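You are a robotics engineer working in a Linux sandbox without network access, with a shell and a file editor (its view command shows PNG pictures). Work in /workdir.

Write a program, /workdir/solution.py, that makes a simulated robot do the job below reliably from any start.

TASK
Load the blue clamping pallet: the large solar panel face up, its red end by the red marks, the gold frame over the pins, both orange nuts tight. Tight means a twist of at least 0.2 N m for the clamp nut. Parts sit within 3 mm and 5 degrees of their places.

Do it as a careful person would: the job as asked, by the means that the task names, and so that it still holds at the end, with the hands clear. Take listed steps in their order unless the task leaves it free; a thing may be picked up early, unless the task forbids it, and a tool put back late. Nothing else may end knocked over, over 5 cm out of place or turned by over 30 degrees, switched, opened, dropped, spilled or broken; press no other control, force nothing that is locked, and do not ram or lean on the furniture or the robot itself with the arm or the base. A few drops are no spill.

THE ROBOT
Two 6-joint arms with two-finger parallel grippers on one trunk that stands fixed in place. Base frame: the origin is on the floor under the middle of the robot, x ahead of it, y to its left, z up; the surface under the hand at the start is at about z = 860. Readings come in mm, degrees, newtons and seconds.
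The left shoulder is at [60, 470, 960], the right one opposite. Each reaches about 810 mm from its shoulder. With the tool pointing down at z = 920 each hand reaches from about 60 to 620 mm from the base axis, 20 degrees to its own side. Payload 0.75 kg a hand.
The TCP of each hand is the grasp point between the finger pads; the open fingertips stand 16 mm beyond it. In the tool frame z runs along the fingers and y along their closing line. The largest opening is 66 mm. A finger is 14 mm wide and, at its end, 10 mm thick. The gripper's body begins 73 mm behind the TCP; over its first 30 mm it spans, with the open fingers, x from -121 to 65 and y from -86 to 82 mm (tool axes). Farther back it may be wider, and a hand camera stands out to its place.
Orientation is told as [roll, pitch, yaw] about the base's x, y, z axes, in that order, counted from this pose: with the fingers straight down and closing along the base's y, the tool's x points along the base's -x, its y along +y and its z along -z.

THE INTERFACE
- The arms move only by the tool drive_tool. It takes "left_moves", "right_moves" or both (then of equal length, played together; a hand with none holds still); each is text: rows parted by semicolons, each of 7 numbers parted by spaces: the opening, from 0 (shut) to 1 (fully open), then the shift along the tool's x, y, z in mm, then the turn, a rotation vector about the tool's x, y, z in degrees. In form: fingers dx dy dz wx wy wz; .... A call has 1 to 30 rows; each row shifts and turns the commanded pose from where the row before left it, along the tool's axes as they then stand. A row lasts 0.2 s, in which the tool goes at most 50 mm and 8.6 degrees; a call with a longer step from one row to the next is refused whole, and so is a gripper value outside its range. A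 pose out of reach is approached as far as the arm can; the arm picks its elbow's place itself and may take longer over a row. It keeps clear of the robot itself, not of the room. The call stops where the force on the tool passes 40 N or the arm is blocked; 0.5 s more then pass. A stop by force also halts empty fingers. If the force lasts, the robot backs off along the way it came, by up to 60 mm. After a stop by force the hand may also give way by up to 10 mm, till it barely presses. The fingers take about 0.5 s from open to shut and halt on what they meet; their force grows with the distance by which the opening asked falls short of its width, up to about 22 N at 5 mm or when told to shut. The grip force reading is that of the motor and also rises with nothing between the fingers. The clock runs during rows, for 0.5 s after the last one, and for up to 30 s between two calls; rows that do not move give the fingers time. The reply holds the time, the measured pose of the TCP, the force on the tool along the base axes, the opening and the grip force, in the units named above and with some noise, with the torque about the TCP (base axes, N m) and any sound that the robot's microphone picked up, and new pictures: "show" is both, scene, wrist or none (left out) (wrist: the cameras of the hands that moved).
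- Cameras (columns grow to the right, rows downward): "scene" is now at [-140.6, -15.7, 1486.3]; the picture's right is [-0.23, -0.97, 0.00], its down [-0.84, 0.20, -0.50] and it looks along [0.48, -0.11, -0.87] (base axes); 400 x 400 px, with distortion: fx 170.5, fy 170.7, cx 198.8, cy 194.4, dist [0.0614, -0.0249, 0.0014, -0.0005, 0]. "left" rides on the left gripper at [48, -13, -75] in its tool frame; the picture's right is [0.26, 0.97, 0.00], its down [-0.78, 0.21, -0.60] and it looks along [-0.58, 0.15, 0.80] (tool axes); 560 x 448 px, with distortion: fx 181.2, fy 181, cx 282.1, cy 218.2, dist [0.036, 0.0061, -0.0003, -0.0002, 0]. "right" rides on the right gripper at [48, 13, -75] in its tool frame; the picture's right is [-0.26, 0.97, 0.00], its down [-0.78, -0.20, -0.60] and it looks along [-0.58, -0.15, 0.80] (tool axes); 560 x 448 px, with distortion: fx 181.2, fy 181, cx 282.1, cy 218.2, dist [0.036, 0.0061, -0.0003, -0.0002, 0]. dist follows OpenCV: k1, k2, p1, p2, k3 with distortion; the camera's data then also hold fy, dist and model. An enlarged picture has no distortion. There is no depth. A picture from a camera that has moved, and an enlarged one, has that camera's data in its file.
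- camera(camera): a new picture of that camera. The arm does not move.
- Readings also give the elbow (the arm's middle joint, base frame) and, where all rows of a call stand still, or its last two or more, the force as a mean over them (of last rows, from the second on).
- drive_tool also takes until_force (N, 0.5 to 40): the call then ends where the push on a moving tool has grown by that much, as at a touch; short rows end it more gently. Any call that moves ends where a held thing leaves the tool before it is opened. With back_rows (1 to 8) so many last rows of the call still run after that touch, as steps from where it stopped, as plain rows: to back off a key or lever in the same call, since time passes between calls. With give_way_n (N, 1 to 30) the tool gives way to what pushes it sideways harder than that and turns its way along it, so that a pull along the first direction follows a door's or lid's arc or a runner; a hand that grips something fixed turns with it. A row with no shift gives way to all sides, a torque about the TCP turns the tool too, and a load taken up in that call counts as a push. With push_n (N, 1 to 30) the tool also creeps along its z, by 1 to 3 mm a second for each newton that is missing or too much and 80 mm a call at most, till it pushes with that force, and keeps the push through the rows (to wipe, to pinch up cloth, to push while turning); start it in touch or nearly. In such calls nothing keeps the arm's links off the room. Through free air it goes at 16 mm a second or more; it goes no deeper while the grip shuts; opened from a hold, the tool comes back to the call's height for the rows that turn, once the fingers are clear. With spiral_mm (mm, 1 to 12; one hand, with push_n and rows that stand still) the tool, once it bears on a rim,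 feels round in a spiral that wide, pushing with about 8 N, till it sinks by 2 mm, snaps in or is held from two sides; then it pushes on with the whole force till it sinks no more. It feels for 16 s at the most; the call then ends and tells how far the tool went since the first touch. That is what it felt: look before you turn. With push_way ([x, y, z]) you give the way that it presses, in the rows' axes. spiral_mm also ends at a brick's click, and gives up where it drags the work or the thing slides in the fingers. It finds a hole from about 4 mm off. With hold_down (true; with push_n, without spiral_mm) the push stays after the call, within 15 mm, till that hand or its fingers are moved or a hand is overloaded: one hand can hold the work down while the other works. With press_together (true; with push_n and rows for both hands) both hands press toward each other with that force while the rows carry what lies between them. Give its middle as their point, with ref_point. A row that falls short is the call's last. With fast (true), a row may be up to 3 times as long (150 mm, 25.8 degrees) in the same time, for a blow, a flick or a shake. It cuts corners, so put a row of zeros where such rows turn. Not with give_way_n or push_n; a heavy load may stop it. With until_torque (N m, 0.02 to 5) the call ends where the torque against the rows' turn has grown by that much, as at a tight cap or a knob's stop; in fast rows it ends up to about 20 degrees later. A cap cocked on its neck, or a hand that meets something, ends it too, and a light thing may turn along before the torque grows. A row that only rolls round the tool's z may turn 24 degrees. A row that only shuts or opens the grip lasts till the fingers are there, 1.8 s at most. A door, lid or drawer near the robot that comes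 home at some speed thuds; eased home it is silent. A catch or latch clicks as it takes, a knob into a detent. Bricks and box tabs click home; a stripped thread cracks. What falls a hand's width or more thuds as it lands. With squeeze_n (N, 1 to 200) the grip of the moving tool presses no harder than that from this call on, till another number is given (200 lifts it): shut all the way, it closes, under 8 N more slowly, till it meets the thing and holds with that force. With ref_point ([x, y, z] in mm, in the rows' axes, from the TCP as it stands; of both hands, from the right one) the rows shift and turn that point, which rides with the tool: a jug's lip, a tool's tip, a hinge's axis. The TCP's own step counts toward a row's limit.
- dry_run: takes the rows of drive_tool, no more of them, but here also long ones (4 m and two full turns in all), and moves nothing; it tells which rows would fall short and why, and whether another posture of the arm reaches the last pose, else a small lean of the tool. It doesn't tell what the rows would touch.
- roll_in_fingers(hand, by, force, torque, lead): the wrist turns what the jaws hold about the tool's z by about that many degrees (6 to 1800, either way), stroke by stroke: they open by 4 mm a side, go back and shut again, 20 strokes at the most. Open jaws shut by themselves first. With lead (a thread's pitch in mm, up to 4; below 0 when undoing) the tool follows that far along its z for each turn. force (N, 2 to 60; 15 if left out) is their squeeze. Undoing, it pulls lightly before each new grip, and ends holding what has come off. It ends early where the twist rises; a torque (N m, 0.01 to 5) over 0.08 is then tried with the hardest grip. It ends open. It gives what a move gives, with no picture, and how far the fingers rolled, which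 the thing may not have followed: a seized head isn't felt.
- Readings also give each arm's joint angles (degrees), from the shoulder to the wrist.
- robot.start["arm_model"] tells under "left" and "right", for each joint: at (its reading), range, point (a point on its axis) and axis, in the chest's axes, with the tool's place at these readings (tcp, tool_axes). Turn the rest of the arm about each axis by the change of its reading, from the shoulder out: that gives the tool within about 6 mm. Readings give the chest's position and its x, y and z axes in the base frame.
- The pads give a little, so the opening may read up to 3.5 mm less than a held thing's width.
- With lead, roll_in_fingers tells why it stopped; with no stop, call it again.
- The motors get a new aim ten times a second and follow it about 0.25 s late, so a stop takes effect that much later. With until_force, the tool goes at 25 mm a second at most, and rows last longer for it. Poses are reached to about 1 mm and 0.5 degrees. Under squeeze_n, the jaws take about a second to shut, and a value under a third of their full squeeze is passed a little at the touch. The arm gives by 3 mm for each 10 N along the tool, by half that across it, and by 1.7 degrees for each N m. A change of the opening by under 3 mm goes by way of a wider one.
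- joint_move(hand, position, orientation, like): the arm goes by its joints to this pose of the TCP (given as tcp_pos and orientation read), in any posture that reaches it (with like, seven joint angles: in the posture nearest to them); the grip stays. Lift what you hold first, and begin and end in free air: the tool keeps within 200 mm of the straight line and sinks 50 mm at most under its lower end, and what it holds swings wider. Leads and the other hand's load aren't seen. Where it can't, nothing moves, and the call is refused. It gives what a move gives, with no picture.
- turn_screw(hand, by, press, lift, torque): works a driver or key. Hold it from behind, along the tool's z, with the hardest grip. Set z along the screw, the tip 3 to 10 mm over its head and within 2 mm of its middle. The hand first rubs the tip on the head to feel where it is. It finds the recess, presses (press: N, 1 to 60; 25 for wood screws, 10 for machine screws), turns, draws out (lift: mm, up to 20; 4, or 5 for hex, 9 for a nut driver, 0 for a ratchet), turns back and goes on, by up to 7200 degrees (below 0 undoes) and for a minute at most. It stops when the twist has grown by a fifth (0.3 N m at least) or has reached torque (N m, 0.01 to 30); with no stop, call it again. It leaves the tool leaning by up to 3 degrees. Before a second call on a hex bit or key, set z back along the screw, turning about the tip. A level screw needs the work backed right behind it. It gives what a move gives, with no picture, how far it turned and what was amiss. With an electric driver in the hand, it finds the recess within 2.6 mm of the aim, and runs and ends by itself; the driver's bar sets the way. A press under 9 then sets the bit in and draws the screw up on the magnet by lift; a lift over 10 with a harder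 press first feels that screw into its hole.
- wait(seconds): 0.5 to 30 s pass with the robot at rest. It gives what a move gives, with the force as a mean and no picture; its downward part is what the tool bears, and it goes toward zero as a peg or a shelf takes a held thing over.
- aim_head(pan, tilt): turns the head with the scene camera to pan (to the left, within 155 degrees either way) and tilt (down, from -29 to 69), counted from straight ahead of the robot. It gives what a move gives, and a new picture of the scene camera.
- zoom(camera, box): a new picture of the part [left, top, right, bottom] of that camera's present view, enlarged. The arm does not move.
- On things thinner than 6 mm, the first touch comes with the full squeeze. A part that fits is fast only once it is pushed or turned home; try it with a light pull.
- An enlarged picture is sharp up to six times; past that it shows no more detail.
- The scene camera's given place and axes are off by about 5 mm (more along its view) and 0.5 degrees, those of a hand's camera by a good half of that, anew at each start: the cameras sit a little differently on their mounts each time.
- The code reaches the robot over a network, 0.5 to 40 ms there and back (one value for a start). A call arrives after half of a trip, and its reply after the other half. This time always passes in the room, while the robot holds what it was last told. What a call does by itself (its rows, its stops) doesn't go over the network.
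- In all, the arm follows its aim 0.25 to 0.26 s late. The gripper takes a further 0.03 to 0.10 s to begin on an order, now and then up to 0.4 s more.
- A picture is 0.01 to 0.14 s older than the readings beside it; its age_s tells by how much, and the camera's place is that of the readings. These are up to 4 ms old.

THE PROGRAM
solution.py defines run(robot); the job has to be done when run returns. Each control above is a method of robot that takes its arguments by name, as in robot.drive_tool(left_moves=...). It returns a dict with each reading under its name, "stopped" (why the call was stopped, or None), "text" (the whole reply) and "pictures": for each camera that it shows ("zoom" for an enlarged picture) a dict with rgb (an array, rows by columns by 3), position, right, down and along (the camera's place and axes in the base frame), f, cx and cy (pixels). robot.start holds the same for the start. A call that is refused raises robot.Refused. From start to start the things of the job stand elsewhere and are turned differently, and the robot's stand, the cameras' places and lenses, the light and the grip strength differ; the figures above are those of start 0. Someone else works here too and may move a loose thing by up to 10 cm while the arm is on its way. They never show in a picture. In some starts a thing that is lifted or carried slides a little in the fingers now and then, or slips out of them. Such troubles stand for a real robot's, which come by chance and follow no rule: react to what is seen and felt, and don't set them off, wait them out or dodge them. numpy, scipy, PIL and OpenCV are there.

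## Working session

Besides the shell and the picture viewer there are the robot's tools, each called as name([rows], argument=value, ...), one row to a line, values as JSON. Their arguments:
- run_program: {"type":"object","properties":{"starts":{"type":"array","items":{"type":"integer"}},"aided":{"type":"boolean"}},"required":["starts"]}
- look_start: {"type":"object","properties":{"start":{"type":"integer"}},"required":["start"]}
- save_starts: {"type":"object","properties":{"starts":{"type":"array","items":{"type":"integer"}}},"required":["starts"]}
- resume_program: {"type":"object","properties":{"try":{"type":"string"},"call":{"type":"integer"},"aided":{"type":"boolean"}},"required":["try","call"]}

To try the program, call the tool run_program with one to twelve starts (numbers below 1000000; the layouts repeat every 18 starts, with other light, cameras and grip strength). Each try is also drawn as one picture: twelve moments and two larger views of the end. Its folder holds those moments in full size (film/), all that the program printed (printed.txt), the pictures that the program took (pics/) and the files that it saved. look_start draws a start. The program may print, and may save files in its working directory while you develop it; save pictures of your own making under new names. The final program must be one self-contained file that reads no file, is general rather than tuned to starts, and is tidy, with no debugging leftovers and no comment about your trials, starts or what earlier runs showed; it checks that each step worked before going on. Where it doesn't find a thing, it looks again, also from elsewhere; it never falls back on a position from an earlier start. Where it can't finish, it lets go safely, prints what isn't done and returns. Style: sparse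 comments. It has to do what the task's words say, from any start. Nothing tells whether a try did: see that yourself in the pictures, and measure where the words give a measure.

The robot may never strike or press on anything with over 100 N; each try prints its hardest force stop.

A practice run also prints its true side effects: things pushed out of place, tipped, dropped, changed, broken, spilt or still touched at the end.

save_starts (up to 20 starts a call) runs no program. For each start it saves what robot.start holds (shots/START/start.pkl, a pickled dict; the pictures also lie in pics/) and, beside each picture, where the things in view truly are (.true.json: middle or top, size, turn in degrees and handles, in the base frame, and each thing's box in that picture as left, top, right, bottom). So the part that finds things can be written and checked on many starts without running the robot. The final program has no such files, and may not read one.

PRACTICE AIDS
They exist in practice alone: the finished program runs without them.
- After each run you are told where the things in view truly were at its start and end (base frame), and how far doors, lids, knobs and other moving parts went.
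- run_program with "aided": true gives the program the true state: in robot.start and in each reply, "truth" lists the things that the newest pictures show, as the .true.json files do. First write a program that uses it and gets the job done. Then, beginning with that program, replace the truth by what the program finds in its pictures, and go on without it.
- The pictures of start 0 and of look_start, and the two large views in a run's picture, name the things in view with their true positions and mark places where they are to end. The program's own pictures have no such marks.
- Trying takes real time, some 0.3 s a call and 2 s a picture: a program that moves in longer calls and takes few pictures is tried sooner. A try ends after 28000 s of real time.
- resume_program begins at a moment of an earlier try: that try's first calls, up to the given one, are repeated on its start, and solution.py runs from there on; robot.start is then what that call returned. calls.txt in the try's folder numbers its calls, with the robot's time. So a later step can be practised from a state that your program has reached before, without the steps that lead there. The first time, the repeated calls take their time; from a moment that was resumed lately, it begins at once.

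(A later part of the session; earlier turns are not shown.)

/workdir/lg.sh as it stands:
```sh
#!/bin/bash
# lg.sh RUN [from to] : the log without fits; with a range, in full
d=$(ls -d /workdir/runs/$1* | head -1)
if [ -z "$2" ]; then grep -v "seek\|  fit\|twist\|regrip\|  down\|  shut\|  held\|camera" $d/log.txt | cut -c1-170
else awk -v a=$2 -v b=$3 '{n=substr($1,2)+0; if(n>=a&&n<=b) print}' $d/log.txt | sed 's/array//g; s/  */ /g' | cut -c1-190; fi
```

```bash
cd /workdir && ./lg.sh 055_start122 | cut -c1-170 | head -90
```

```text
#10 front 234.0
#16 USE right [ 0.01 -0.49  0.36  2.53  0.73 -0.96] [0.31 0.45 0.81 0.18 0.44 0.47] [379.23  43.31  -0.43 105.69  -0.2   -0.18]
#20 TAKE panel right 357 [ 16.     0.     4.02  54.13  -0.   171.67]
#44 DROP pallet [-60.49  -2.7  -83.02] 6
#48 LIES [{'name': 'large solar panel', 'centre': [456.0, -29.0, 872.0], 'size': [80.0, 50.0, 3.0], 'yaw': -34.0, 'tilt': 165, 'foot_top_z': [860.0, 883.0]}]
#48 TROUBLE the panel dropped
#59 USE right [ 0.01 -0.51  0.42  2.57  0.6  -0.97] [0.31 0.45 0.81 0.16 0.42 0.47] [379.11  43.56   0.05 105.4    0.07   0.22]
#69 USE left [ 0.02  0.26 -0.08  3.27  0.45  0.15] [0.31 0.44 0.69 0.18 0.38 0.48] [396.97  44.65  -0.26 106.15   0.11   1.01]
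#69 TAKE panel left 356 [ 16.     0.     0.97  53.4   10.36 169.37]
#71 TROUBLE the panel is not where it was
#82 USE right [ 0.01 -0.52  0.45  2.57  0.52 -0.97] [0.32 0.45 0.81 0.15 0.4  0.48] [378.82  43.1   -0.15 105.61   0.04   0.16]
#89 USE left [0.01 0.23 0.1  3.19 0.22 0.25] [0.31 0.44 0.69 0.16 0.34 0.48] [397.88  45.03   0.56 106.47  -0.03  -0.3 ]
#89 TAKE panel left 355 [ 16.     0.    -1.61  52.64  19.02 166.97]
#91 TROUBLE the panel is not where it was
#102 USE right [ 0.01 -0.5   0.48  2.58  0.48 -0.98] [0.32 0.46 0.81 0.14 0.39 0.48] [379.04  43.68   0.23 105.55  -0.02   0.08]
#109 USE left [0.01 0.23 0.16 3.14 0.12 0.3 ] [0.32 0.44 0.68 0.15 0.32 0.48] [397.87  43.89   0.06 106.43  -0.1   -0.26]
#109 TAKE panel left 357 [ 16.     0.     4.02  54.13  -0.   171.67]
#126 TROUBLE the panel is not where it was
#137 USE right [ 0.01 -0.46  0.5   2.59  0.46 -0.98] [0.32 0.46 0.81 0.13 0.39 0.48] [379.43  43.63   0.25 105.51  -0.04   0.09]
#144 USE left [0.01 0.23 0.2  3.11 0.05 0.32] [0.32 0.44 0.68 0.14 0.31 0.48] [396.9   44.01   0.12 106.27  -0.03  -0.22]
#144 TAKE panel left 356 [ 16.     0.     0.97  53.4   10.36 169.37]
#163 TROUBLE the panel is not where it was
#174 USE right [ 0.01 -0.5   0.48  2.6   0.44 -0.98] [0.33 0.46 0.81 0.13 0.39 0.48] [378.96  43.78  -0.19 105.63  -0.03   0.08]
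#181 USE left [0.01 0.17 0.18 3.1  0.   0.33] [0.32 0.44 0.68 0.13 0.3  0.48] [396.71  43.64  -0.18 106.23   0.    -0.17]
#181 TAKE panel left 355 [ 16.     0.    -1.61  52.64  19.02 166.97]
#183 TROUBLE the panel is not where it was
#194 USE right [ 0.01 -0.51  0.47  2.6   0.44 -0.99] [0.33 0.46 0.81 0.13 0.38 0.48] [379.49  43.73  -0.01 105.58  -0.04   0.03]
#201 USE left [ 0.    0.22  0.21  3.09 -0.02  0.34] [0.33 0.44 0.68 0.13 0.3  0.48] [397.25  43.39   0.4  106.27  -0.02  -0.08]
#201 TAKE panel left 357 [ 16.     0.     4.02  54.13  -0.   171.67]
#203 TROUBLE the panel is not where it was
#214 USE right [ 0.01 -0.48  0.48  2.6   0.43 -0.99] [0.34 0.46 0.81 0.13 0.38 0.49] [379.33  44.61   0.33 105.63  -0.02   0.02]
#221 USE left [ 0.    0.19  0.19  3.08 -0.05  0.35] [0.33 0.44 0.68 0.13 0.29 0.48] [397.09  43.15   0.11 106.39  -0.06  -0.18]
#221 TAKE panel left 415 [ 27.     0.    -1.61  52.64  19.02 166.97]
#223 TROUBLE the panel is not where it was
#234 USE right [ 0.01 -0.52  0.45  2.61  0.42 -0.99] [0.34 0.46 0.81 0.13 0.38 0.49] [379.06  44.06  -0.11 105.6   -0.02   0.08]
#241 USE left [ 0.    0.2   0.21  3.08 -0.07  0.35] [0.34 0.44 0.68 0.13 0.29 0.48] [396.35  42.96   0.37 106.21   0.05  -0.06]
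#241 TAKE panel left 416 [ 27.     0.     0.97  53.4   10.36 169.37]
#243 TROUBLE the panel is not where it was
#254 USE right [ 0.01 -0.48  0.47  2.61  0.42 -0.99] [0.34 0.46 0.81 0.13 0.38 0.49] [379.24  44.15   0.44 105.62  -0.07   0.02]
#261 USE left [ 0.    0.22  0.22  3.08 -0.07  0.35] [0.34 0.44 0.69 0.12 0.29 0.49] [397.73  43.34   0.53 106.43  -0.09   0.03]
#261 TAKE panel left 356 [ 16.     0.     0.97  53.4   10.36 169.37]
#263 TROUBLE the panel is not where it was
#274 USE right [ 0.01 -0.48  0.47  2.62  0.41 -0.99] [0.35 0.46 0.81 0.12 0.38 0.49] [378.93  43.97   0.16 105.6   -0.02   0.05]
#281 USE left [ 0.    0.19  0.2   3.09 -0.11  0.35] [0.34 0.44 0.69 0.12 0.29 0.49] [396.94  42.71   0.23 106.45   0.01  -0.08]
#281 TAKE panel left 417 [ 27.     0.     4.02  54.13  -0.   171.67]
#283 TROUBLE the panel is not where it was
#294 USE right [ 0.01 -0.47  0.48  2.63  0.41 -0.99] [0.35 0.46 0.81 0.12 0.38 0.5 ] [378.99  43.6    0.02 105.56  -0.03   0.08]
#301 USE left [ 0.    0.17  0.2   3.08 -0.13  0.35] [0.35 0.44 0.69 0.12 0.29 0.49] [397.18  43.28  -0.01 106.29  -0.05  -0.07]
#301 TAKE panel left 355 [ 16.     0.    -1.61  52.64  19.02 166.97]
#303 TROUBLE the panel is not where it was
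#314 USE right [ 0.01 -0.49  0.46  2.63  0.4  -0.99] [0.35 0.46 0.81 0.12 0.38 0.5 ] [379.23  43.93  -0.15 105.49  -0.01   0.1 ]
#321 USE left [ 0.    0.21  0.22  3.08 -0.13  0.35] [0.35 0.44 0.69 0.12 0.28 0.49] [397.16  42.47   0.17 106.37  -0.04  -0.07]
#321 TAKE panel left 357 [ 16.     0.     4.02  54.13  -0.   171.67]
#323 TROUBLE the panel is not where it was
#334 USE right [ 0.01 -0.46  0.47  2.64  0.4  -1.  ] [0.36 0.46 0.82 0.12 0.38 0.5 ] [380.25  44.43   0.16 105.52  -0.05   0.01]
#341 USE left [ 0.    0.17  0.2   3.07 -0.14  0.35] [0.36 0.44 0.69 0.12 0.28 0.5 ] [396.78  42.77  -0.03 106.15  -0.08  -0.04]
#341 TAKE panel left 415 [ 27.     0.    -1.61  52.64  19.02 166.97]
#343 TROUBLE the panel is not where it was
#354 USE right [ 0.01 -0.49  0.46  2.65  0.41 -1.  ] [0.36 0.46 0.82 0.12 0.38 0.5 ] [379.14  43.6   -0.   105.57  -0.     0.06]
#361 USE left [ 0.    0.18  0.21  3.08 -0.15  0.35] [0.36 0.44 0.69 0.12 0.28 0.5 ] [397.02  43.     0.31 106.29  -0.02  -0.04]
#361 TAKE panel left 358 [  16.      0.      0.97  -53.4    10.36 -169.37]
#363 TROUBLE the panel needs another grip
#370 USE left [ 0.    0.15  0.23  3.08 -0.15  0.35] [0.36 0.44 0.69 0.12 0.28 0.5 ] [396.63  43.27   0.11 106.23  -0.07   0.05]
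#370 TAKE panel left 416 [ 27.     0.     0.97  53.4   10.36 169.37]
#389 TROUBLE the panel is not held
#400 USE right [ 0.01 -0.48  0.49  2.66  0.39 -1.  ] [0.36 0.46 0.82 0.12 0.38 0.51] [376.53  40.26   0.24 102.61  -0.1    0.03]
#407 USE left [ 0.    0.16  0.27  3.07 -0.16  0.36] [0.37 0.44 0.69 0.12 0.28 0.5 ] [393.28  39.86   0.12 103.6   -0.08  -0.05]
#407 TAKE panel left 355 [ 16.     0.    -1.61  52.64  19.02 166.97]
#409 TROUBLE the panel needs another grip
#416 USE left [ 0.    0.11  0.29  3.07 -0.17  0.36] [0.37 0.44 0.69 0.12 0.28 0.51] [393.92  39.82  -0.01 103.65  -0.17   0.11]
#416 TAKE panel left 417 [ 27.     0.     4.02  54.13  -0.   171.67]
#437 TIP [ 439.   -121.3     0.    100.86    0.      0.  ] [7.71 8.93] [ 444.96 -152.32   90.69  101.05  -11.8    54.83]
#439   tipping [ 0.98 -1.06  3.82 -0.69  0.26  0.39] [ -50.6   44.9  -31.4  -71.1   28.8 -102.7] [ 12.4 -14.2  -4. ] {'name': 'large solar panel', 'centre': [436.0, -157.
#449 USE right [ 0.01 -0.5   0.41  2.65  0.41 -1.  ] [0.37 0.47 0.82 0.12 0.38 0.51] [373.8   38.67  -0.21 101.64   0.04  -0.01]
#453 TAKE panel right 72 [-16.     0.     1.22   0.   -10.     0.  ]
#461 TROUBLE the panel is not where it was
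#472 USE right [ 0.01 -0.47  0.42  2.65  0.42 -1.  ] [0.37 0.47 0.82 0.12 0.38 0.51] [375.37  39.19   0.1  101.43  -0.03  -0.03]
#476 TAKE panel right 92 [-16.     0.     1.22 -15.69   0.   179.32]
#501   stands 0.0
#503   off [-0.7  -1.25 33.17  0.79  1.04  0.25] [15.9 22.5  2.5]
#510   off [ 1.79  0.4  12.95  0.38  0.26 -0.  ] [10.2 13.9  0.1]
#512   off [-0.7   0.85  6.88  0.26  0.31 -0.02] [14.8 20.1  0.9]
#517   off [ 0.23 -0.34  0.72  0.2   0.28 -0.01] [ 9.1 11.7  8.6]
#521   SEATED panel [ 0.28 -0.53  0.76  0.41  0.68 -0.09]
TEST OK
```

```bash
cd /workdir && cat tmp/lastv.py; python3 tmp/lastv.py 055_start122:71 055_start122:91 055_start122:126 055_start122:461 055_start119:30 055_start125:69; grep -n "" runs/055_start122/log.txt | sed -n '1,400p' | awk 'NR>40 && NR<110' | cut -c1-200
```

```text
# lastv.py run:call ... : the picture of the last panel fit at/before that call
exec(open('/workdir/dv.py').read())
import re
ims=[]
for a in sys.argv[1:]:
    r,c=a.split(':');k=[int(m[2]) for m in (re.match(r'#(\d+) +fit panel (\d+)',l) for l in open(rundir(r)+'/log.txt')) if m and int(m[1])<=int(c)][-1]
    v=oneview(r,k);im=draw(v,[(eval(n),T,h) for n,T,h in v.d['fits'][-1:]]);m=np.uint8(v.masks[GREEN]);im[(m-cv2.erode(m,np.ones((3,3))))>0]=(255,0,255)
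    im=cv2.resize(up(im),None,fx=.75,fy=.75);cv2.putText(im,a+' v%d'%k,(5,20),0,.6,(0,0,255),2);ims.append(im)
mont(ims,'/workdir/tmp/a.png',3)
41:#48 LIES [{'name': 'large solar panel', 'centre': [456.0, -29.0, 872.0], 'size': [80.0, 50.0, 3.0], 'yaw': -34.0, 'tilt': 165, 'foot_top_z': [860.0, 883.0]}]
42:#48 TROUBLE the panel dropped
43:#56   seek pallet [(0.53, array([392.,  32.,   0., 105.])), (0.09, array([330.,  22.,   0.,  95.])), (0.07, array([374.,  80.,   0., -75.]))]
44:#56   fit pallet 11 402 0.8 [390.48  32.64   0.24 105.75  -0.26   0.24] [0.28 0.77 0.93 0.26 0.39 0.33]
45:#56   seek frame [(0.92, array([ 354.,  226.,    0., -130.])), (0.19, array([ 282.,  140.,    0., -130.])), (0.17, array([334., 130.,   0., -70.]))]
46:#56   fit frame 11 655 1.0 [ 354.97  226.49    0.6  -129.53   -0.33    0.25] [0.72 0.35 0.92 0.36 0.22 0.16]
47:#56   seek panel [(0.0, array([ 396.,  -24.,    0., -160.])), (0.0, array([ 236.,  576.,    0., -110.])), (0.0, array([406.,  54.,   0.,  95.]))]
48:#56   seek panel [(-0.16, array([383.8 , -71.99,   0.  , -90.  ])), (-0.17, array([409.8 , -71.99,   0.  , -75.  ]))]
49:#56   seek panel [(0.14, array([398.48,   0.64,  15.  ,   0.  ])), (0.09, array([400.48, -25.36,  15.  ,  15.  ])), (0.15, array([386.48,   0.64,  30.  ,   0.  ])), (0.08, array([388.48, -25.36,  3
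50:#56   fit panel 11 123 0.59 [399.17 -23.09   9.12  13.57   7.38  -5.87] [9.99 3.53 8.83 2.59 2.16 1.16]
51:#56   seek panel [(0.55, array([464., -30.,   0., 135.])), (0.31, array([490., -52.,   0., -40.])), (0.25, array([464., -56.,   0.,  60.]))]
52:#56   fit panel 11 76 1.0 [464.25 -26.24   0.12 138.24   7.68   4.45] [9.29 8.44 9.17 5.77 6.19 5.41]
53:#56   seek nut [(0.87, array([448. , 378. ,   0. , 177.5])), (0.83, array([462. , 234. ,   0. , 177.5])), (0.0, array([334. ,  74. ,   0. , 177.5]))]
54:#56   fit nut 11 288 1.0 [467.43 235.68   0.01 177.5   -0.12   0.01] [0.94 0.47 0.99 0.49 0.49 8.  ]
55:#56   seek nut [(0.87, array([448. , 378. ,   0. , 177.5])), (0.0, array([256. , 544. ,   0. , 177.5])), (0.0, array([256. , 568. ,   0. , 177.5]))]
56:#56   fit nut 11 144 1.0 [ 452.85  380.45   -0.07 -172.91    0.05    0.04] [1.04 0.6  1.   0.5  0.5  4.69]
57:#56   seek board [(0.89, array([ 332., -194.,    0.,  -85.])), (0.39, array([ 224., -362.,    0.,   30.])), (0.38, array([ 326., -144.,    0.,  -85.]))]
58:#56   fit board 11 446 0.94 [ 330.1  -193.77    1.79  -83.15   -2.27    0.49] [0.42 0.6  0.95 0.26 0.32 0.23]
59:#58   seek pallet [(0.49, array([379.48,  43.64,   0.24, 105.75]))]
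60:#58   fit pallet 12 319 0.73 [379.3   43.85   0.13 105.72  -0.01   0.28] [0.2  0.29 0.51 0.39 0.21 0.11]
61:#59   fit pallet 13 306 0.7 [379.03  43.36   0.05 105.4    0.08   0.26] [0.14 0.21 0.37 0.28 0.15 0.08]
62:#59 USE right [ 0.01 -0.51  0.42  2.57  0.6  -0.97] [0.31 0.45 0.81 0.16 0.42 0.47] [379.11  43.56   0.05 105.4    0.07   0.22]
63:#61   seek panel [(0.83, array([452.25, -14.24,   0.12, 138.24]))]
64:#61   seek panel [(0.82, array([452.25, -14.24,   0.  , 138.24])), (0.88, array([446.25, -18.24,  10.  , 138.24])), (0.82, array([442.25, -24.24,  20.  , 134.24])), (0.7, array([436.25, -26.24,  30
65:#61   fit panel 14 112 0.95 [436.66 -22.18  32.22 137.68  17.14  12.19] [ 3.44 13.01  7.66  9.64  2.25  4.04]
66:#62   fit panel 15 114 0.97 [436.03 -21.64  32.05 137.82  17.21  12.24] [ 3.4  13.02  7.66  9.67  2.23  4.01]
67:#65   seek pallet [(0.54, array([384.11,  30.56,   0.05, 109.4 ]))]
68:#65   fit pallet 16 431 0.84 [383.5   32.01   0.12 106.97   2.46   1.79] [0.18 0.24 0.35 0.27 0.28 0.13]
69:#66   fit pallet 17 414 0.81 [396.76  42.74   0.8  106.7   -0.01   0.07] [0.12 0.16 0.23 0.18 0.19 0.09]
70:#68   seek pallet [(0.41, array([397.39,  42.78,   0.32, 106.12]))]
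71:#68   fit pallet 18 302 0.79 [397.24  42.51  -0.82 105.84   0.19   1.15] [0.22 0.2  0.58 0.61 0.57 0.18]
72:#69   fit pallet 19 312 0.81 [396.73  44.04  -0.24 106.55   0.14   1.23] [0.15 0.15 0.46 0.4  0.46 0.13]
73:#69 USE left [ 0.02  0.26 -0.08  3.27  0.45  0.15] [0.31 0.44 0.69 0.18 0.38 0.48] [396.97  44.65  -0.26 106.15   0.11   1.01]
74:#69 TAKE panel left 356 [ 16.     0.     0.97  53.4   10.36 169.37]
75:#71   seek panel [(0.35, array([453.03,  -8.64,  32.05, 153.82]))]
76:#71   fit panel 20 81 0.42 [458.81 -15.16  24.53 146.84  26.8   18.5 ] [9.93 2.33 4.93 7.28 0.77 0.62]
77:#71 TROUBLE the panel is not where it was
78:#79   seek pallet [(0.52, array([392.,  32.,   0., 105.])), (0.09, array([330.,  22.,   0.,  95.])), (0.07, array([374.,  80.,   0., -75.]))]
79:#79   fit pallet 20 402 0.79 [390.51  32.65   0.23 105.76  -0.25   0.24] [0.28 0.77 0.93 0.26 0.39 0.33]
80:#79   seek frame [(0.92, array([ 354.,  226.,    0., -130.])), (0.19, array([ 282.,  140.,    0., -130.])), (0.17, array([424., 310.,   0.,  50.]))]
81:#79   fit frame 20 655 1.0 [ 354.97  226.49    0.6  -129.53   -0.32    0.25] [0.72 0.35 0.92 0.36 0.22 0.16]
82:#79   seek panel [(0.0, array([ 398.,   50.,    0., -100.])), (0.0, array([364.,  46.,   0., 105.])), (0.0, array([390.,  16.,   0., 105.]))]
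83:#79   seek panel [(0.0, array([399.03,   3.36,   0.  , -80.  ])), (0.0, array([425.03,  -2.64,   0.  , -80.  ]))]
84:#79   seek panel [(0.14, array([400.51, -19.35,  15.  ,  20.  ])), (0.07, array([394.51,   6.65,  15.  ,  10.  ])), (0.14, array([386.51,   0.65,  30.  ,   0.  ])), (0.07, array([388.51, -25.35,  3
85:#79   fit panel 20 110 0.53 [400.62 -21.9   12.07  15.54   1.45  -8.44] [ 9.18  4.47 10.48  2.73  2.18  1.29]
86:#79   seek panel [(0.55, array([464., -30.,   0., 135.])), (0.31, array([490., -52.,   0., -40.])), (0.25, array([464., -56.,   0.,  60.]))]
87:#79   fit panel 20 76 1.0 [464.25 -26.22   0.11 138.25   7.65   4.46] [9.29 8.43 9.17 5.78 6.19 5.4 ]
88:#79   seek nut [(0.87, array([448. , 378. ,   0. , 177.5])), (0.83, array([462. , 234. ,   0. , 177.5])), (0.0, array([256. , 544. ,   0. , 177.5]))]
89:#79   fit nut 20 288 1.0 [467.47 235.69   0.01 177.5   -0.12   0.01] [0.94 0.47 0.99 0.49 0.49 8.  ]
90:#79   seek nut [(0.87, array([448. , 378. ,   0. , 177.5])), (0.0, array([256. , 544. ,   0. , 177.5])), (0.0, array([256. , 568. ,   0. , 177.5]))]
91:#79   fit nut 20 144 1.0 [ 452.78  380.37   -0.08 -176.27    0.06    0.04] [1.02 0.66 0.99 0.5  0.5  6.6 ]
92:#79   seek board [(0.89, array([ 332., -194.,    0.,  -85.])), (0.39, array([ 224., -360.,    0.,   30.])), (0.38, array([ 326., -144.,    0.,  -85.]))]
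93:#79   fit board 20 446 0.94 [ 330.09 -193.76    1.8   -83.15   -2.27    0.5 ] [0.42 0.6  0.95 0.26 0.32 0.23]
94:#81   seek pallet [(0.5, array([379.51,  45.65,   0.23, 105.76]))]
95:#81   fit pallet 21 323 0.74 [379.29  44.61   0.33 105.63   0.12   0.19] [0.2  0.29 0.51 0.39 0.2  0.11]
96:#82   fit pallet 22 318 0.72 [378.76  42.93  -0.32 105.6    0.06   0.2 ] [0.14 0.21 0.37 0.28 0.14 0.07]
97:#82 USE right [ 0.01 -0.52  0.45  2.57  0.52 -0.97] [0.32 0.45 0.81 0.15 0.4  0.48] [378.82  43.1   -0.15 105.61   0.04   0.16]
98:#84   seek panel [(0.83, array([450.25, -12.22,   0.11, 138.25]))]
99:#84   seek panel [(0.83, array([450.25, -12.22,   0.  , 138.25])), (0.88, array([446.25, -16.22,  10.  , 138.25])), (0.82, array([442.25, -22.22,  20.  , 134.25])), (0.71, array([436.25, -24.22,  3
100:#84   fit panel 23 114 0.96 [436.41 -20.11  32.06 137.68  17.06  12.22] [ 3.47 13.02  7.64  9.61  2.25  4.07]
101:#85   fit panel 24 112 0.95 [435.06 -21.32  30.55 137.71  17.29  12.64] [ 3.43 12.99  7.69  9.66  2.25  4.02]
102:#88   seek pallet [(0.64, array([397.82,  44.1 ,  -0.15, 105.61]))]
103:#88   fit pallet 25 455 0.85 [397.39  43.82   0.29 106.39   0.19  -0.5 ] [0.22 0.19 0.37 0.36 0.29 0.1 ]
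104:#89   fit pallet 26 450 0.84 [398.18  45.2    1.01 106.51  -0.07  -0.33] [0.13 0.11 0.22 0.23 0.18 0.06]
105:#89 USE left [0.01 0.23 0.1  3.19 0.22 0.25] [0.31 0.44 0.69 0.16 0.34 0.48] [397.88  45.03   0.56 106.47  -0.03  -0.3 ]
106:#89 TAKE panel left 355 [ 16.     0.    -1.61  52.64  19.02 166.97]
107:#91   seek panel [(0.33, array([452.06, -10.32,  30.55, 153.71]))]
108:#91   fit panel 27 84 0.44 [456.7  -15.92  25.28 146.65  26.12  17.34] [10.36  2.43  4.77  7.25  0.65  0.66]
109:#91 TROUBLE the panel is not where it was
```

```bash
cd /workdir && cat src/a_geom.py src/b_vision.py
```

```text
"""Load the clamping pallet: solar panel, clamp frame, two nuts."""
import contextlib
import copy
import functools
import itertools

import cv2
import numpy as np
from scipy.spatial.transform import Rotation

TABLE = 860.0
TIP = 16.0
OPENING = 66.0
SIDE = {"left": 1, "right": -1}
DOWN = np.diag([-1.0, 1.0, -1.0])


class Trouble(Exception):
    pass


class Misfit(Trouble):
    """A closer look showed that the plan does not fit; nothing has been touched."""


# ---------------------------------------------------------------- geometry

def turn(vec):
    return Rotation.from_rotvec(vec, degrees=True).as_matrix()


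def rotvec(R):
    return Rotation.from_matrix(R[:3, :3]).as_rotvec(degrees=True)


def pose(p=(0, 0, 0), R=None):
    T = np.eye(4)
    T[:3, 3] = p
    if R is not None:
        T[:3, :3] = R
    return T


def flat(x, y, z, yaw=0.0):
    return pose((x, y, z), turn((0, 0, yaw)))


def flats(places):
    """Poses on the table from an array of (x, y, yaw)."""
    T = np.tile(flat(0, 0, TABLE), places.shape[:-1] + (1, 1))
    cos, sin = np.cos(np.radians(places[..., 2])), np.sin(np.radians(places[..., 2]))
    T[..., 0, 0], T[..., 0, 1], T[..., 1, 0], T[..., 1, 1], T[..., :2, 3] = cos, -sin, sin, cos, places[..., :2]
    return T


def place_of(T):
    return np.r_[T[:2, 3], yaw_of(T)]


def twist(v):
    return pose(v[:3], turn(v[3:]))


def untwist(T):
    return np.r_[T[:3, 3], rotvec(T)]


def inv(T):
    return pose(-T[:3, :3].T @ T[:3, 3], T[:3, :3].T)


def carry(T, points):
    return np.asarray(points, float) @ T[:3, :3].T + T[:3, 3]


def carry_all(poses, points):
    return points @ np.swapaxes(poses[..., :3, :3], -1, -2) + poses[..., None, :3, 3]


def shifted(T, by):
    return pose(T[:3, 3] + by, T[:3, :3])


def yaw_of(T):
    return np.degrees(np.arctan2(T[1, 0], T[0, 0]))


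def tilt_of(T):
    return np.degrees(np.arccos(np.clip(T[2, 2], -1, 1)))


def wrap(angle):
    return (angle + 180) % 360 - 180


def excess(value, limit):
    return np.maximum(value - limit, 0)


def unit(v):
    return v / np.maximum(np.linalg.norm(v, axis=-1, keepdims=True), 1e-9)


def corners(box):
    return np.array(list(itertools.product(box[0:2], box[2:4], box[4:6])), float)


# ---------------------------------------------------------------- shapes of the parts

BLUE, CELLS, RED, GOLD, ORANGE, COPPER, DARK, GREY, GREEN, OTHER, UNSURE = range(11)
# For each colour, a mix of red, green, blue and redness that rises where that colour begins.
TONES = np.array([(-1, 0, 1, 0), (-1, 0, 1, 0), (1, -1, 0, 0), (0.5, 0.5, -1, 0), (0, 0, 0, 200), (0, 1, -1, 0),
                  (-0.3, -0.4, -0.3, 0), (-0.3, -0.4, -0.3, 0), (-0.7, 1, -0.5, 0)])


class Shape:
    """Coloured boxes (x0, x1, y0, y1, z0, z1, colour), with z = 0 at the part's underside."""

    def __init__(self, boxes, colours):
        self.boxes = np.array(boxes, float)
        self.colours = colours
        self.solids = [corners(b) for b in self.boxes]
        self.corners = np.vstack(self.solids)
        points, ways = [], []
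        for box in self.boxes[self.boxes[:, 6] != UNSURE]:
            c = corners(box)
            for a, b in itertools.combinations(c, 2):
                length = np.linalg.norm(b - a)
                if np.count_nonzero(b - a) == 1 and length > 4:
                    steps = np.linspace(1.2, length - 1.2, int(length / 1.5))
                    points += [a + (b - a) * s / length for s in steps]
                    ways += [(b - a) / length] * len(steps)
        self.points, self.ways = np.array(points), np.array(ways)

    def face_along(self, eye, rays):
        """The colour that each ray meets first; plus a half on a side wall."""
        rays = np.where(np.abs(rays) < 1e-9, 1e-9, rays)[:, None]
        eye = np.atleast_2d(eye)[:, None]
        a, b = (self.boxes[:, 0:6:2] - eye) / rays, (self.boxes[:, 1:6:2] - eye) / rays
        slabs = np.minimum(a, b)
        enter = np.where(slabs.max(2) > np.maximum(a, b).min(2), np.inf, slabs.max(2))
        first = enter.argmin(1)
        wall = slabs[np.arange(len(first)), first].argmax(1) < 2
        return np.where(np.isfinite(enter.min(1)), self.boxes[first, 6] + 0.5 * wall, OTHER)

    def outline(self, eye):
        """Edge points of the top faces seen from the eye, each with its direction into a known colour, and that colour."""
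        rays = self.points - eye
        across = unit(np.cross(unit(rays), self.ways))
        seen = [self.face_along(eye, rays + across * s) for s in (-1.0, -0.004, 0.004, 1.0)]
        keep = (seen[0] == seen[1]) & (seen[2] == seen[3]) & (seen[1] != seen[2])
        colour = np.where((seen[1] == GOLD) | (seen[2] == GOLD), GOLD, np.minimum(seen[1], seen[2]))
        keep &= (np.maximum(seen[1], seen[2]) < UNSURE) & np.isin(colour, self.colours)
        inward = np.where((seen[1] == colour)[:, None], -across, across)
        return self.points[keep], self.ways[keep], inward[keep], colour[keep].astype(int)

    def plan(self, points):
        eyes = np.c_[points, np.full(len(points), 100.0)]
        return self.face_along(eyes, np.tile([0, 0, -1.0], (len(points), 1))).astype(int)


class Disc:
    """An upright knurled cylinder with a bore."""

    colours = (ORANGE,)

    def __init__(self, radius, foot, height):
        self.radius, self.foot, self.height = radius, foot, height
        self.boxes = np.array([(-radius, radius, -radius, radius, 0, height, ORANGE)])
        a = np.radians(np.arange(0, 360, 2.5))
        self.ring = np.c_[np.cos(a), np.sin(a), 0 * a]
        self.corners = np.vstack([self.ring[::9] * radius + (0, 0, z) for z in (0, height)])
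        self.solids = [self.corners]

    def outline(self, eye):
        near = self.ring @ eye > self.radius
        points = self.ring * self.radius + np.outer(np.where(near, self.foot, self.height), (0, 0, 1))
        ways = np.cross((0, 0, 1), self.ring)
        across = unit(np.cross(points - eye, ways))
        inward = across * np.sign((across * ((0, 0, self.height / 2) - points)).sum(1))[:, None]
        return points, ways, inward, np.full(len(points), ORANGE)

    def plan(self, points):
        return np.where(np.linalg.norm(points, axis=1) < self.radius + 1, ORANGE, OTHER)


def mirrored(box, x=True, y=True):
    return [(*sorted((box[0] * i, box[1] * i)), *sorted((box[2] * j, box[3] * j)), *box[4:])
            for i in ((1, -1) if x else (1,)) for j in ((1, -1) if y else (1,))]


STUD_X, STUD_TOP, PAD_TOP, FRAME_TOP = 61.4, 36.0, 18.0, 29.0
KEY = (48.2, 18.0)
PALLET_BOXES = (
    [(-77.85, 77.85, -42.3, 42.3, 0, 10, BLUE), (-33.95, 33.95, -16.95, 16.95, 10, 18, OTHER), (44.5, 52, 14, 22, 10, 28, UNSURE)]
    + mirrored((-52.4, -29.9, 30.95, 40.8, 10, 10.1, RED), x=False)
    + mirrored((40.9, 44.1, -29, 29, 10, 19, OTHER), y=False) + mirrored((26.1, 44.1, 25.9, 29, 10, 19, OTHER))
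    + mirrored((40.4, 44.6, -29.5, 29.5, 18, 21, UNSURE), y=False) + mirrored((25.6, 44.6, 25.4, 29.5, 18, 21, UNSURE))
    + mirrored((53, 70, -8.5, 8.5, 10, 21, UNSURE), y=False) + mirrored((57.5, 65.5, -4, 4, 20, 37, UNSURE), y=False))
NUT_COVER = mirrored((48, 75, -13.5, 13.5, 29, 48, UNSURE), y=False)
FRAME_BOXES = mirrored((39.67, 73.85, -27.8, 27.8, 0, 8, GOLD), y=False) + mirrored((-39.67, 39.67, 20.17, 27.8, 0, 8, GOLD), x=False)
SEATED_FRAME = [(*box[:4], 21, 29, GOLD) for box in FRAME_BOXES] + [(-40, 40, -25, 25, 18, 21, OTHER)]
PALLET = Shape(PALLET_BOXES, (BLUE, RED))
PALLET_WITH_FRAME = Shape(PALLET_BOXES + SEATED_FRAME + NUT_COVER, (GOLD, BLUE, RED))
FRAME = Shape(FRAME_BOXES, (GOLD,))
PANEL = Shape([(-39.9, 39.9, -24.9, 24.9, 0, 3, OTHER), (-31.2, 31.2, -22.15, 22.15, 3, 3.01, CELLS), (-39.9, -32.3, -24.9, 24.9, 3, 3.01, RED)]
              + mirrored((33.75, 38.65, -9.1, 9.1, 3, 3.02, COPPER), y=False), (CELLS, RED, COPPER))
PANEL_BACK = Shape([(-39.9, 39.9, -24.9, 24.9, 0, 0.01, OTHER), (-39.9, 39.9, -24.9, 24.9, 2.99, 3, GREEN)], (GREEN,))
RIBS = mirrored((-70, 70, 22, 28, 4, 14, UNSURE), x=False)
BOARD = Shape([(-74.8, 74.8, -49.8, 49.8, 0, 4, GREY)], (GREY,))
NUT = Disc(12.75, 4.0, 14.0)

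# One finger, from its tip: along the tool's x, outward from its inner face, along the tool's z.
FINGER_TIP = np.array([(8.3, 0, 0), (-1.9, 0, 0), (8.3, 1.4, 0), (-10.9, 2.5, -30), (14.4, 2.5, -30), (14.4, 14.5, -30)])
FINGER_HULLS = [np.vstack([FINGER_TIP, [(-17, 4, -47), (18, 4, -44), (18, 20, -44), (-17, 20, -47)]]),
                np.array([(x, y, z) for y in (3, 23) for x, z in ((18, -41), (25, -45), (29, -52), (26, -64), (-22, -64), (-17, -45))]),
                corners((-22, 24, 3, 24, -80, -62))]


def pallet_with_panel(x, y):
    return Shape([*PALLET_BOXES, *(PANEL.boxes + (x, x, y, y, PAD_TOP, PAD_TOP, 0))], (BLUE, CELLS, RED))


# ---------------------------------------------------------------- pictures

def camera_pose(pic):
    axes = np.c_[pic["right"], pic["down"], pic["along"]]
    return pose(pic["position"], Rotation.from_matrix(axes).as_matrix())


class View:
    """A picture with its colour masks; `at` is the camera's pose in the frame that things are sought in."""

    def __init__(self, pic, at):
        self.pic, self.at = pic, at
        self.rgb = pic["rgb"].astype(np.float32)
        few = self.rgb[::4, ::4].reshape(-1, 3)
        grey = few[(few.max(1) < 1.45 * few.min(1)) & (few.max(1) < 245) & (few.min(1) > 50)]
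        if len(grey) > 200:
            self.rgb /= np.median(grey / grey.mean(1, keepdims=True), 0)
        r, g, b = np.log(cv2.GaussianBlur(self.rgb, (0, 0), 0.7) + 12).transpose(2, 0, 1)
        u, v = r - g, g - b
        light = self.rgb.max(2) / np.percentile(few.max(1), 90)
        slot = np.ones((int(np.clip(7 * pic["f"] / abs(at[2, 3] - TABLE), 1, 25)) | 1,) * 2, np.uint8)
        drab = np.uint8((light > 0.08) & (light < 0.6) & (np.abs(u) < 0.17) & (np.abs(v) < 0.17))
        self.masks = {BLUE: (u + v < -0.42) & (v < -0.1), CELLS: (u + v < -0.16) & (v < -0.1) & (u > 1.05 * v),
                      RED: (u > 0.4) & (v < 0.3 * u), GOLD: (u < 0.36) & (v > 0.3) & (u < 0.6 * v), ORANGE: (u > 0.3) & (v > 0.38 * u),
                      COPPER: (u < 0.45) & (u + v > 0.28) & (v > 0.16), DARK: light < 0.4,
                      GREY: cv2.morphologyEx(drab, cv2.MORPH_OPEN, slot), GREEN: (u < -0.04) & (v > 0.03) & (v - u > 0.11)}
        self.layers = np.dstack([self.rgb, np.clip(u, 0.1, 0.5)])
        self.hidden = np.zeros(light.shape, np.uint8)

    def project(self, points):
        return project(self.pic, carry(inv(self.at), points))

    def without(self, solids):
        """The same view with these convex solids masked."""
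        view = copy.copy(self)
        view.hidden = self.hidden.copy()
        for points in solids:
            hull = cv2.convexHull(np.round(np.clip(self.project(points), -5000, 5000)).astype(np.int32))
            cv2.fillConvexPoly(view.hidden, hull, 1)
            cv2.polylines(view.hidden, [hull], True, 1, 2 * int(1.5 + self.pic["f"] / 200))
        return view

    def without_colour(self, colour):
        view = copy.copy(self)
        solid = cv2.morphologyEx(np.uint8(self.masks[colour]), cv2.MORPH_OPEN, np.ones((3, 3)))
        view.hidden = self.hidden | cv2.dilate(solid, np.ones((5, 5)))
        return view

    def sample(self, image, uv, outside=0.0):
        uv = uv.astype(np.float32)
        return cv2.remap(np.asarray(image, np.float32), uv[..., 0], uv[..., 1], cv2.INTER_LINEAR,
                         borderMode=cv2.BORDER_CONSTANT, borderValue=outside)

    def colour_at(self, points):
        uv = self.project(points)[None]
        seen = self.sample(self.hidden, uv, 1.0)[0] == 0
        return self.sample(self.rgb, uv)[0][seen]

    def edges(self, uv, inward, colours, reach):
        """How far along `inward` the colour begins, to a fraction of a pixel; nan where no edge shows."""
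        steps = np.arange(-reach - 3, reach + 3.1, 0.5)
        line = uv[:, None] + inward[:, None] * steps[:, None]
        tone = np.einsum("nkc,nc->nk", self.sample(self.layers, line), TONES[colours])
        tone[self.sample(self.hidden, line, 1.0) > 0] = np.nan
        rise = np.nan_to_num(tone[:, 9:-3] - tone[:, 3:-9] + 0 * (tone[:, 12:] + tone[:, :-12]))
        least = np.zeros(len(uv))
        for colour in set(colours):
            own = colours == colour
            shows = self.sample(self.masks[colour], line[own]) > 0.5
            rise[own] *= shows[:, 10:-2] & ~(shows[:, :-12] & (colour == ORANGE))
            least[own] = max(15.0, 0.4 * np.percentile(rise[own].max(1), 70))
        peak = (rise * (1 - 0.4 * np.abs(steps[6:-6]) / reach)).argmax(1)
        rows = np.arange(len(uv))[:, None]
        near = peak[:, None] + np.arange(1, 11)
        slope = np.nan_to_num(tone[rows, near + 1] - tone[rows, near])
        slope = np.maximum(slope - 0.25 * slope.max(1, keepdims=True), 0)
        offset = (slope * (steps[near] + 0.25)).sum(1) / (slope.sum(1) + 1e-9)
        return np.where(rise[rows[:, 0], peak] > least, offset, np.nan)


def project(pic, points):
    xy = points[..., :2] / np.maximum(points[..., 2:], 1.0)
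    if pic.get("dist") is not None:
        r2 = np.minimum((xy ** 2).sum(-1, keepdims=True), 4.0)
        xy = xy * (1 + pic["dist"][0] * r2 + pic["dist"][1] * r2 ** 2)
    return xy * (pic["f"], pic.get("fy", pic["f"])) + (pic["cx"], pic["cy"])


def match_edges(view, shape, T, reach):
    points, ways, inward, colours = shape.outline(carry(inv(T), view.at[:3, 3]))
    uv = view.project(carry(T, points))
    normal = unit(view.project(carry(T, points + 0.2 * ways)) - uv)[:, ::-1] * (1, -1)
    normal *= np.sign(((view.project(carry(T, points + 0.2 * inward)) - uv) * normal).sum(1))[:, None]
    seen = view.sample(view.hidden, uv[:, None] + normal[:, None] * [[-3], [3]], 1.0).max(1) == 0
    if not seen.any():
        return points[seen], uv[seen], normal[seen], np.zeros(0)
    points, uv, normal = points[seen], uv[seen], normal[seen]
    offset = view.edges(uv, normal, colours[seen], reach)
    return points, uv + normal * offset[:, None], normal, offset


class Fit:
    """The pose of a shape whose outline lies best on the pictures' edges."""

    def __init__(self, views, shape, guess, doubt=(15, 15, 15, 6, 6, 8), reaches=(20, 12, 6, 3, 3)):
        T, stiffness = guess, np.diag(1 / np.square(doubt, dtype=float))
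        self.T, self.count, self.share, self.spread = guess, 0, 0.0, np.array(doubt, float)
        for reach in reaches:
            matches = [(view, *match_edges(view, shape, T, reach)[:3]) for view in views]

            def misses(at):
                return np.concatenate([((v.project(carry(at, p)) - uv) * n).sum(1) for v, p, uv, n in matches])

            if np.isfinite(misses(T)).sum() < 12:
                return
            for width in (1.0, 0.6, 0.35, 0.25):
                miss = misses(T)
                found = np.isfinite(miss)
                slope = np.stack([(misses(T @ twist(0.01 * e)) - miss)[found] / 0.01 for e in np.eye(6)], 1)
                weight = 1 / (1 + (miss[found] / max(0.6, reach * width * 0.6)) ** 2) ** 2 / max(2.0, reach ** 2 / 4)
                normal = slope.T @ (slope * weight[:, None]) + stiffness
                pull = slope.T @ (weight * miss[found]) + stiffness @ untwist(inv(guess) @ T)
                T = T @ twist(-np.linalg.solve(normal, pull))
        good = np.abs(np.nan_to_num(misses(T), nan=99.0)) < max(1.2, views[0].pic["f"] / 250)
        self.T, self.count, self.share = T, int(good.sum()), float(good.mean())
        self.spread = np.sqrt(np.diag(np.linalg.inv(normal)))


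def search(views, shape, area, level, yaws=range(0, 360, 5), count=1, cell=2.0):
    """Best places (score, pose) of a shape lying at `level` within area (x0, x1, y0, y1), by its colours."""
    half = int((np.linalg.norm(shape.corners[:, :2], axis=1).max() + 10) / cell)
    xs, ys = (np.arange(area[k] - half * cell, area[k + 1] + half * cell + 1, cell) for k in (0, 2))
    grid = np.stack(np.meshgrid(*[np.arange(-half, half + 1) * cell] * 2, indexing="ij"), -1)
    plan = shape.plan(grid.reshape(-1, 2)).reshape(grid.shape[:2])
    best = np.full((len(xs) - 2 * half, len(ys) - 2 * half), -9.0)
    best_yaw = np.zeros_like(best)
    layers = []
    for colour, weight in zip(shape.colours, np.array([1.0, 0.4, 0.15]) / sum([1.0, 0.4, 0.15][:len(shape.colours)])):
        top = level + shape.boxes[shape.boxes[:, 6] == colour, 5].max()
        uvs = [view.project(np.stack(np.meshgrid(xs, ys, [top], indexing="ij"), -1)[:, :, 0]) for view in views]
        clear = [1 - view.sample(view.hidden, uv, 1.0) for view, uv in zip(views, uvs)]
        has = sum(c * view.sample(view.masks[colour], uv) for c, view, uv in zip(clear, views, uvs)) / np.maximum(sum(clear), 1)
        body = (plan == colour).astype(np.float32)
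        alike = (plan == UNSURE) | (np.maximum(plan, colour) <= CELLS)
        rim = cv2.dilate(body, np.ones((9, 9))) * (1 - cv2.dilate(body, np.ones((3, 3)))) * ~alike
        body, rim = body * weight / body.sum(), rim * weight / min(body.sum(), 1.4 * rim.sum())
        layers += [(has, 1.3 * body - rim), (np.minimum(sum(clear), 1), -0.3 * body)]
    for yaw in yaws:
        spin = cv2.getRotationMatrix2D((half, half), float(yaw), 1.0)
        score = sum(cv2.matchTemplate(np.float32(image), cv2.warpAffine(np.float32(kernel), spin, kernel.shape), cv2.TM_CCORR)
                    for image, kernel in layers)
        best_yaw[score > best] = yaw
        best = np.maximum(best, score)
    places = []
    for _ in range(count):
        i, j = np.unravel_index(best.argmax(), best.shape)
        places.append((best[i, j], flat(xs[i + half], ys[j + half], level, best_yaw[i, j])))
        gap = int(max(shape.corners[:, 1].max(), 20) / cell)
        best[max(0, i - gap):i + gap + 1, max(0, j - gap):j + gap + 1] = -9
    return places


def finger_points(points, side, width):
    return (points + (0, width / 2, TIP - 0.8)) * (1, side, 1)


class FingerTips:
    """The outlines of both fingertips as the hand's own camera sees them, in the tool frame."""

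    def __init__(self, width):
        rows = []
        for side in (1, -1):
            c = finger_points(FINGER_TIP, side, width)
            for a, b, first, last, n in ((0, 1, 0.15, 0.85, 24), (1, 3, 0.05, 0.8, 30), (2, 5, 0.05, 0.8, 30)):
                rows += [(c[a] + (c[b] - c[a]) * s, unit(c[b] - c[a]), c.mean(0)) for s in np.linspace(first, last, n)]
        self.points, self.ways, self.middles = np.array(rows).transpose(1, 0, 2)

    def outline(self, eye):
        across = unit(np.cross(self.points - eye, self.ways))
        inward = across * np.sign((across * (self.middles - self.points)).sum(1))[:, None]
        return self.points, self.ways, inward, np.full(len(inward), DARK)


def nominal_mount(hand):
    along = unit(np.array([-0.5772, 0.1535 * SIDE[hand], 0.802]))
    right = unit(np.cross(along, (0, 0, 1)))
    return pose((48, -12.75 * SIDE[hand], -75), np.c_[right, np.cross(along, right), along])
```

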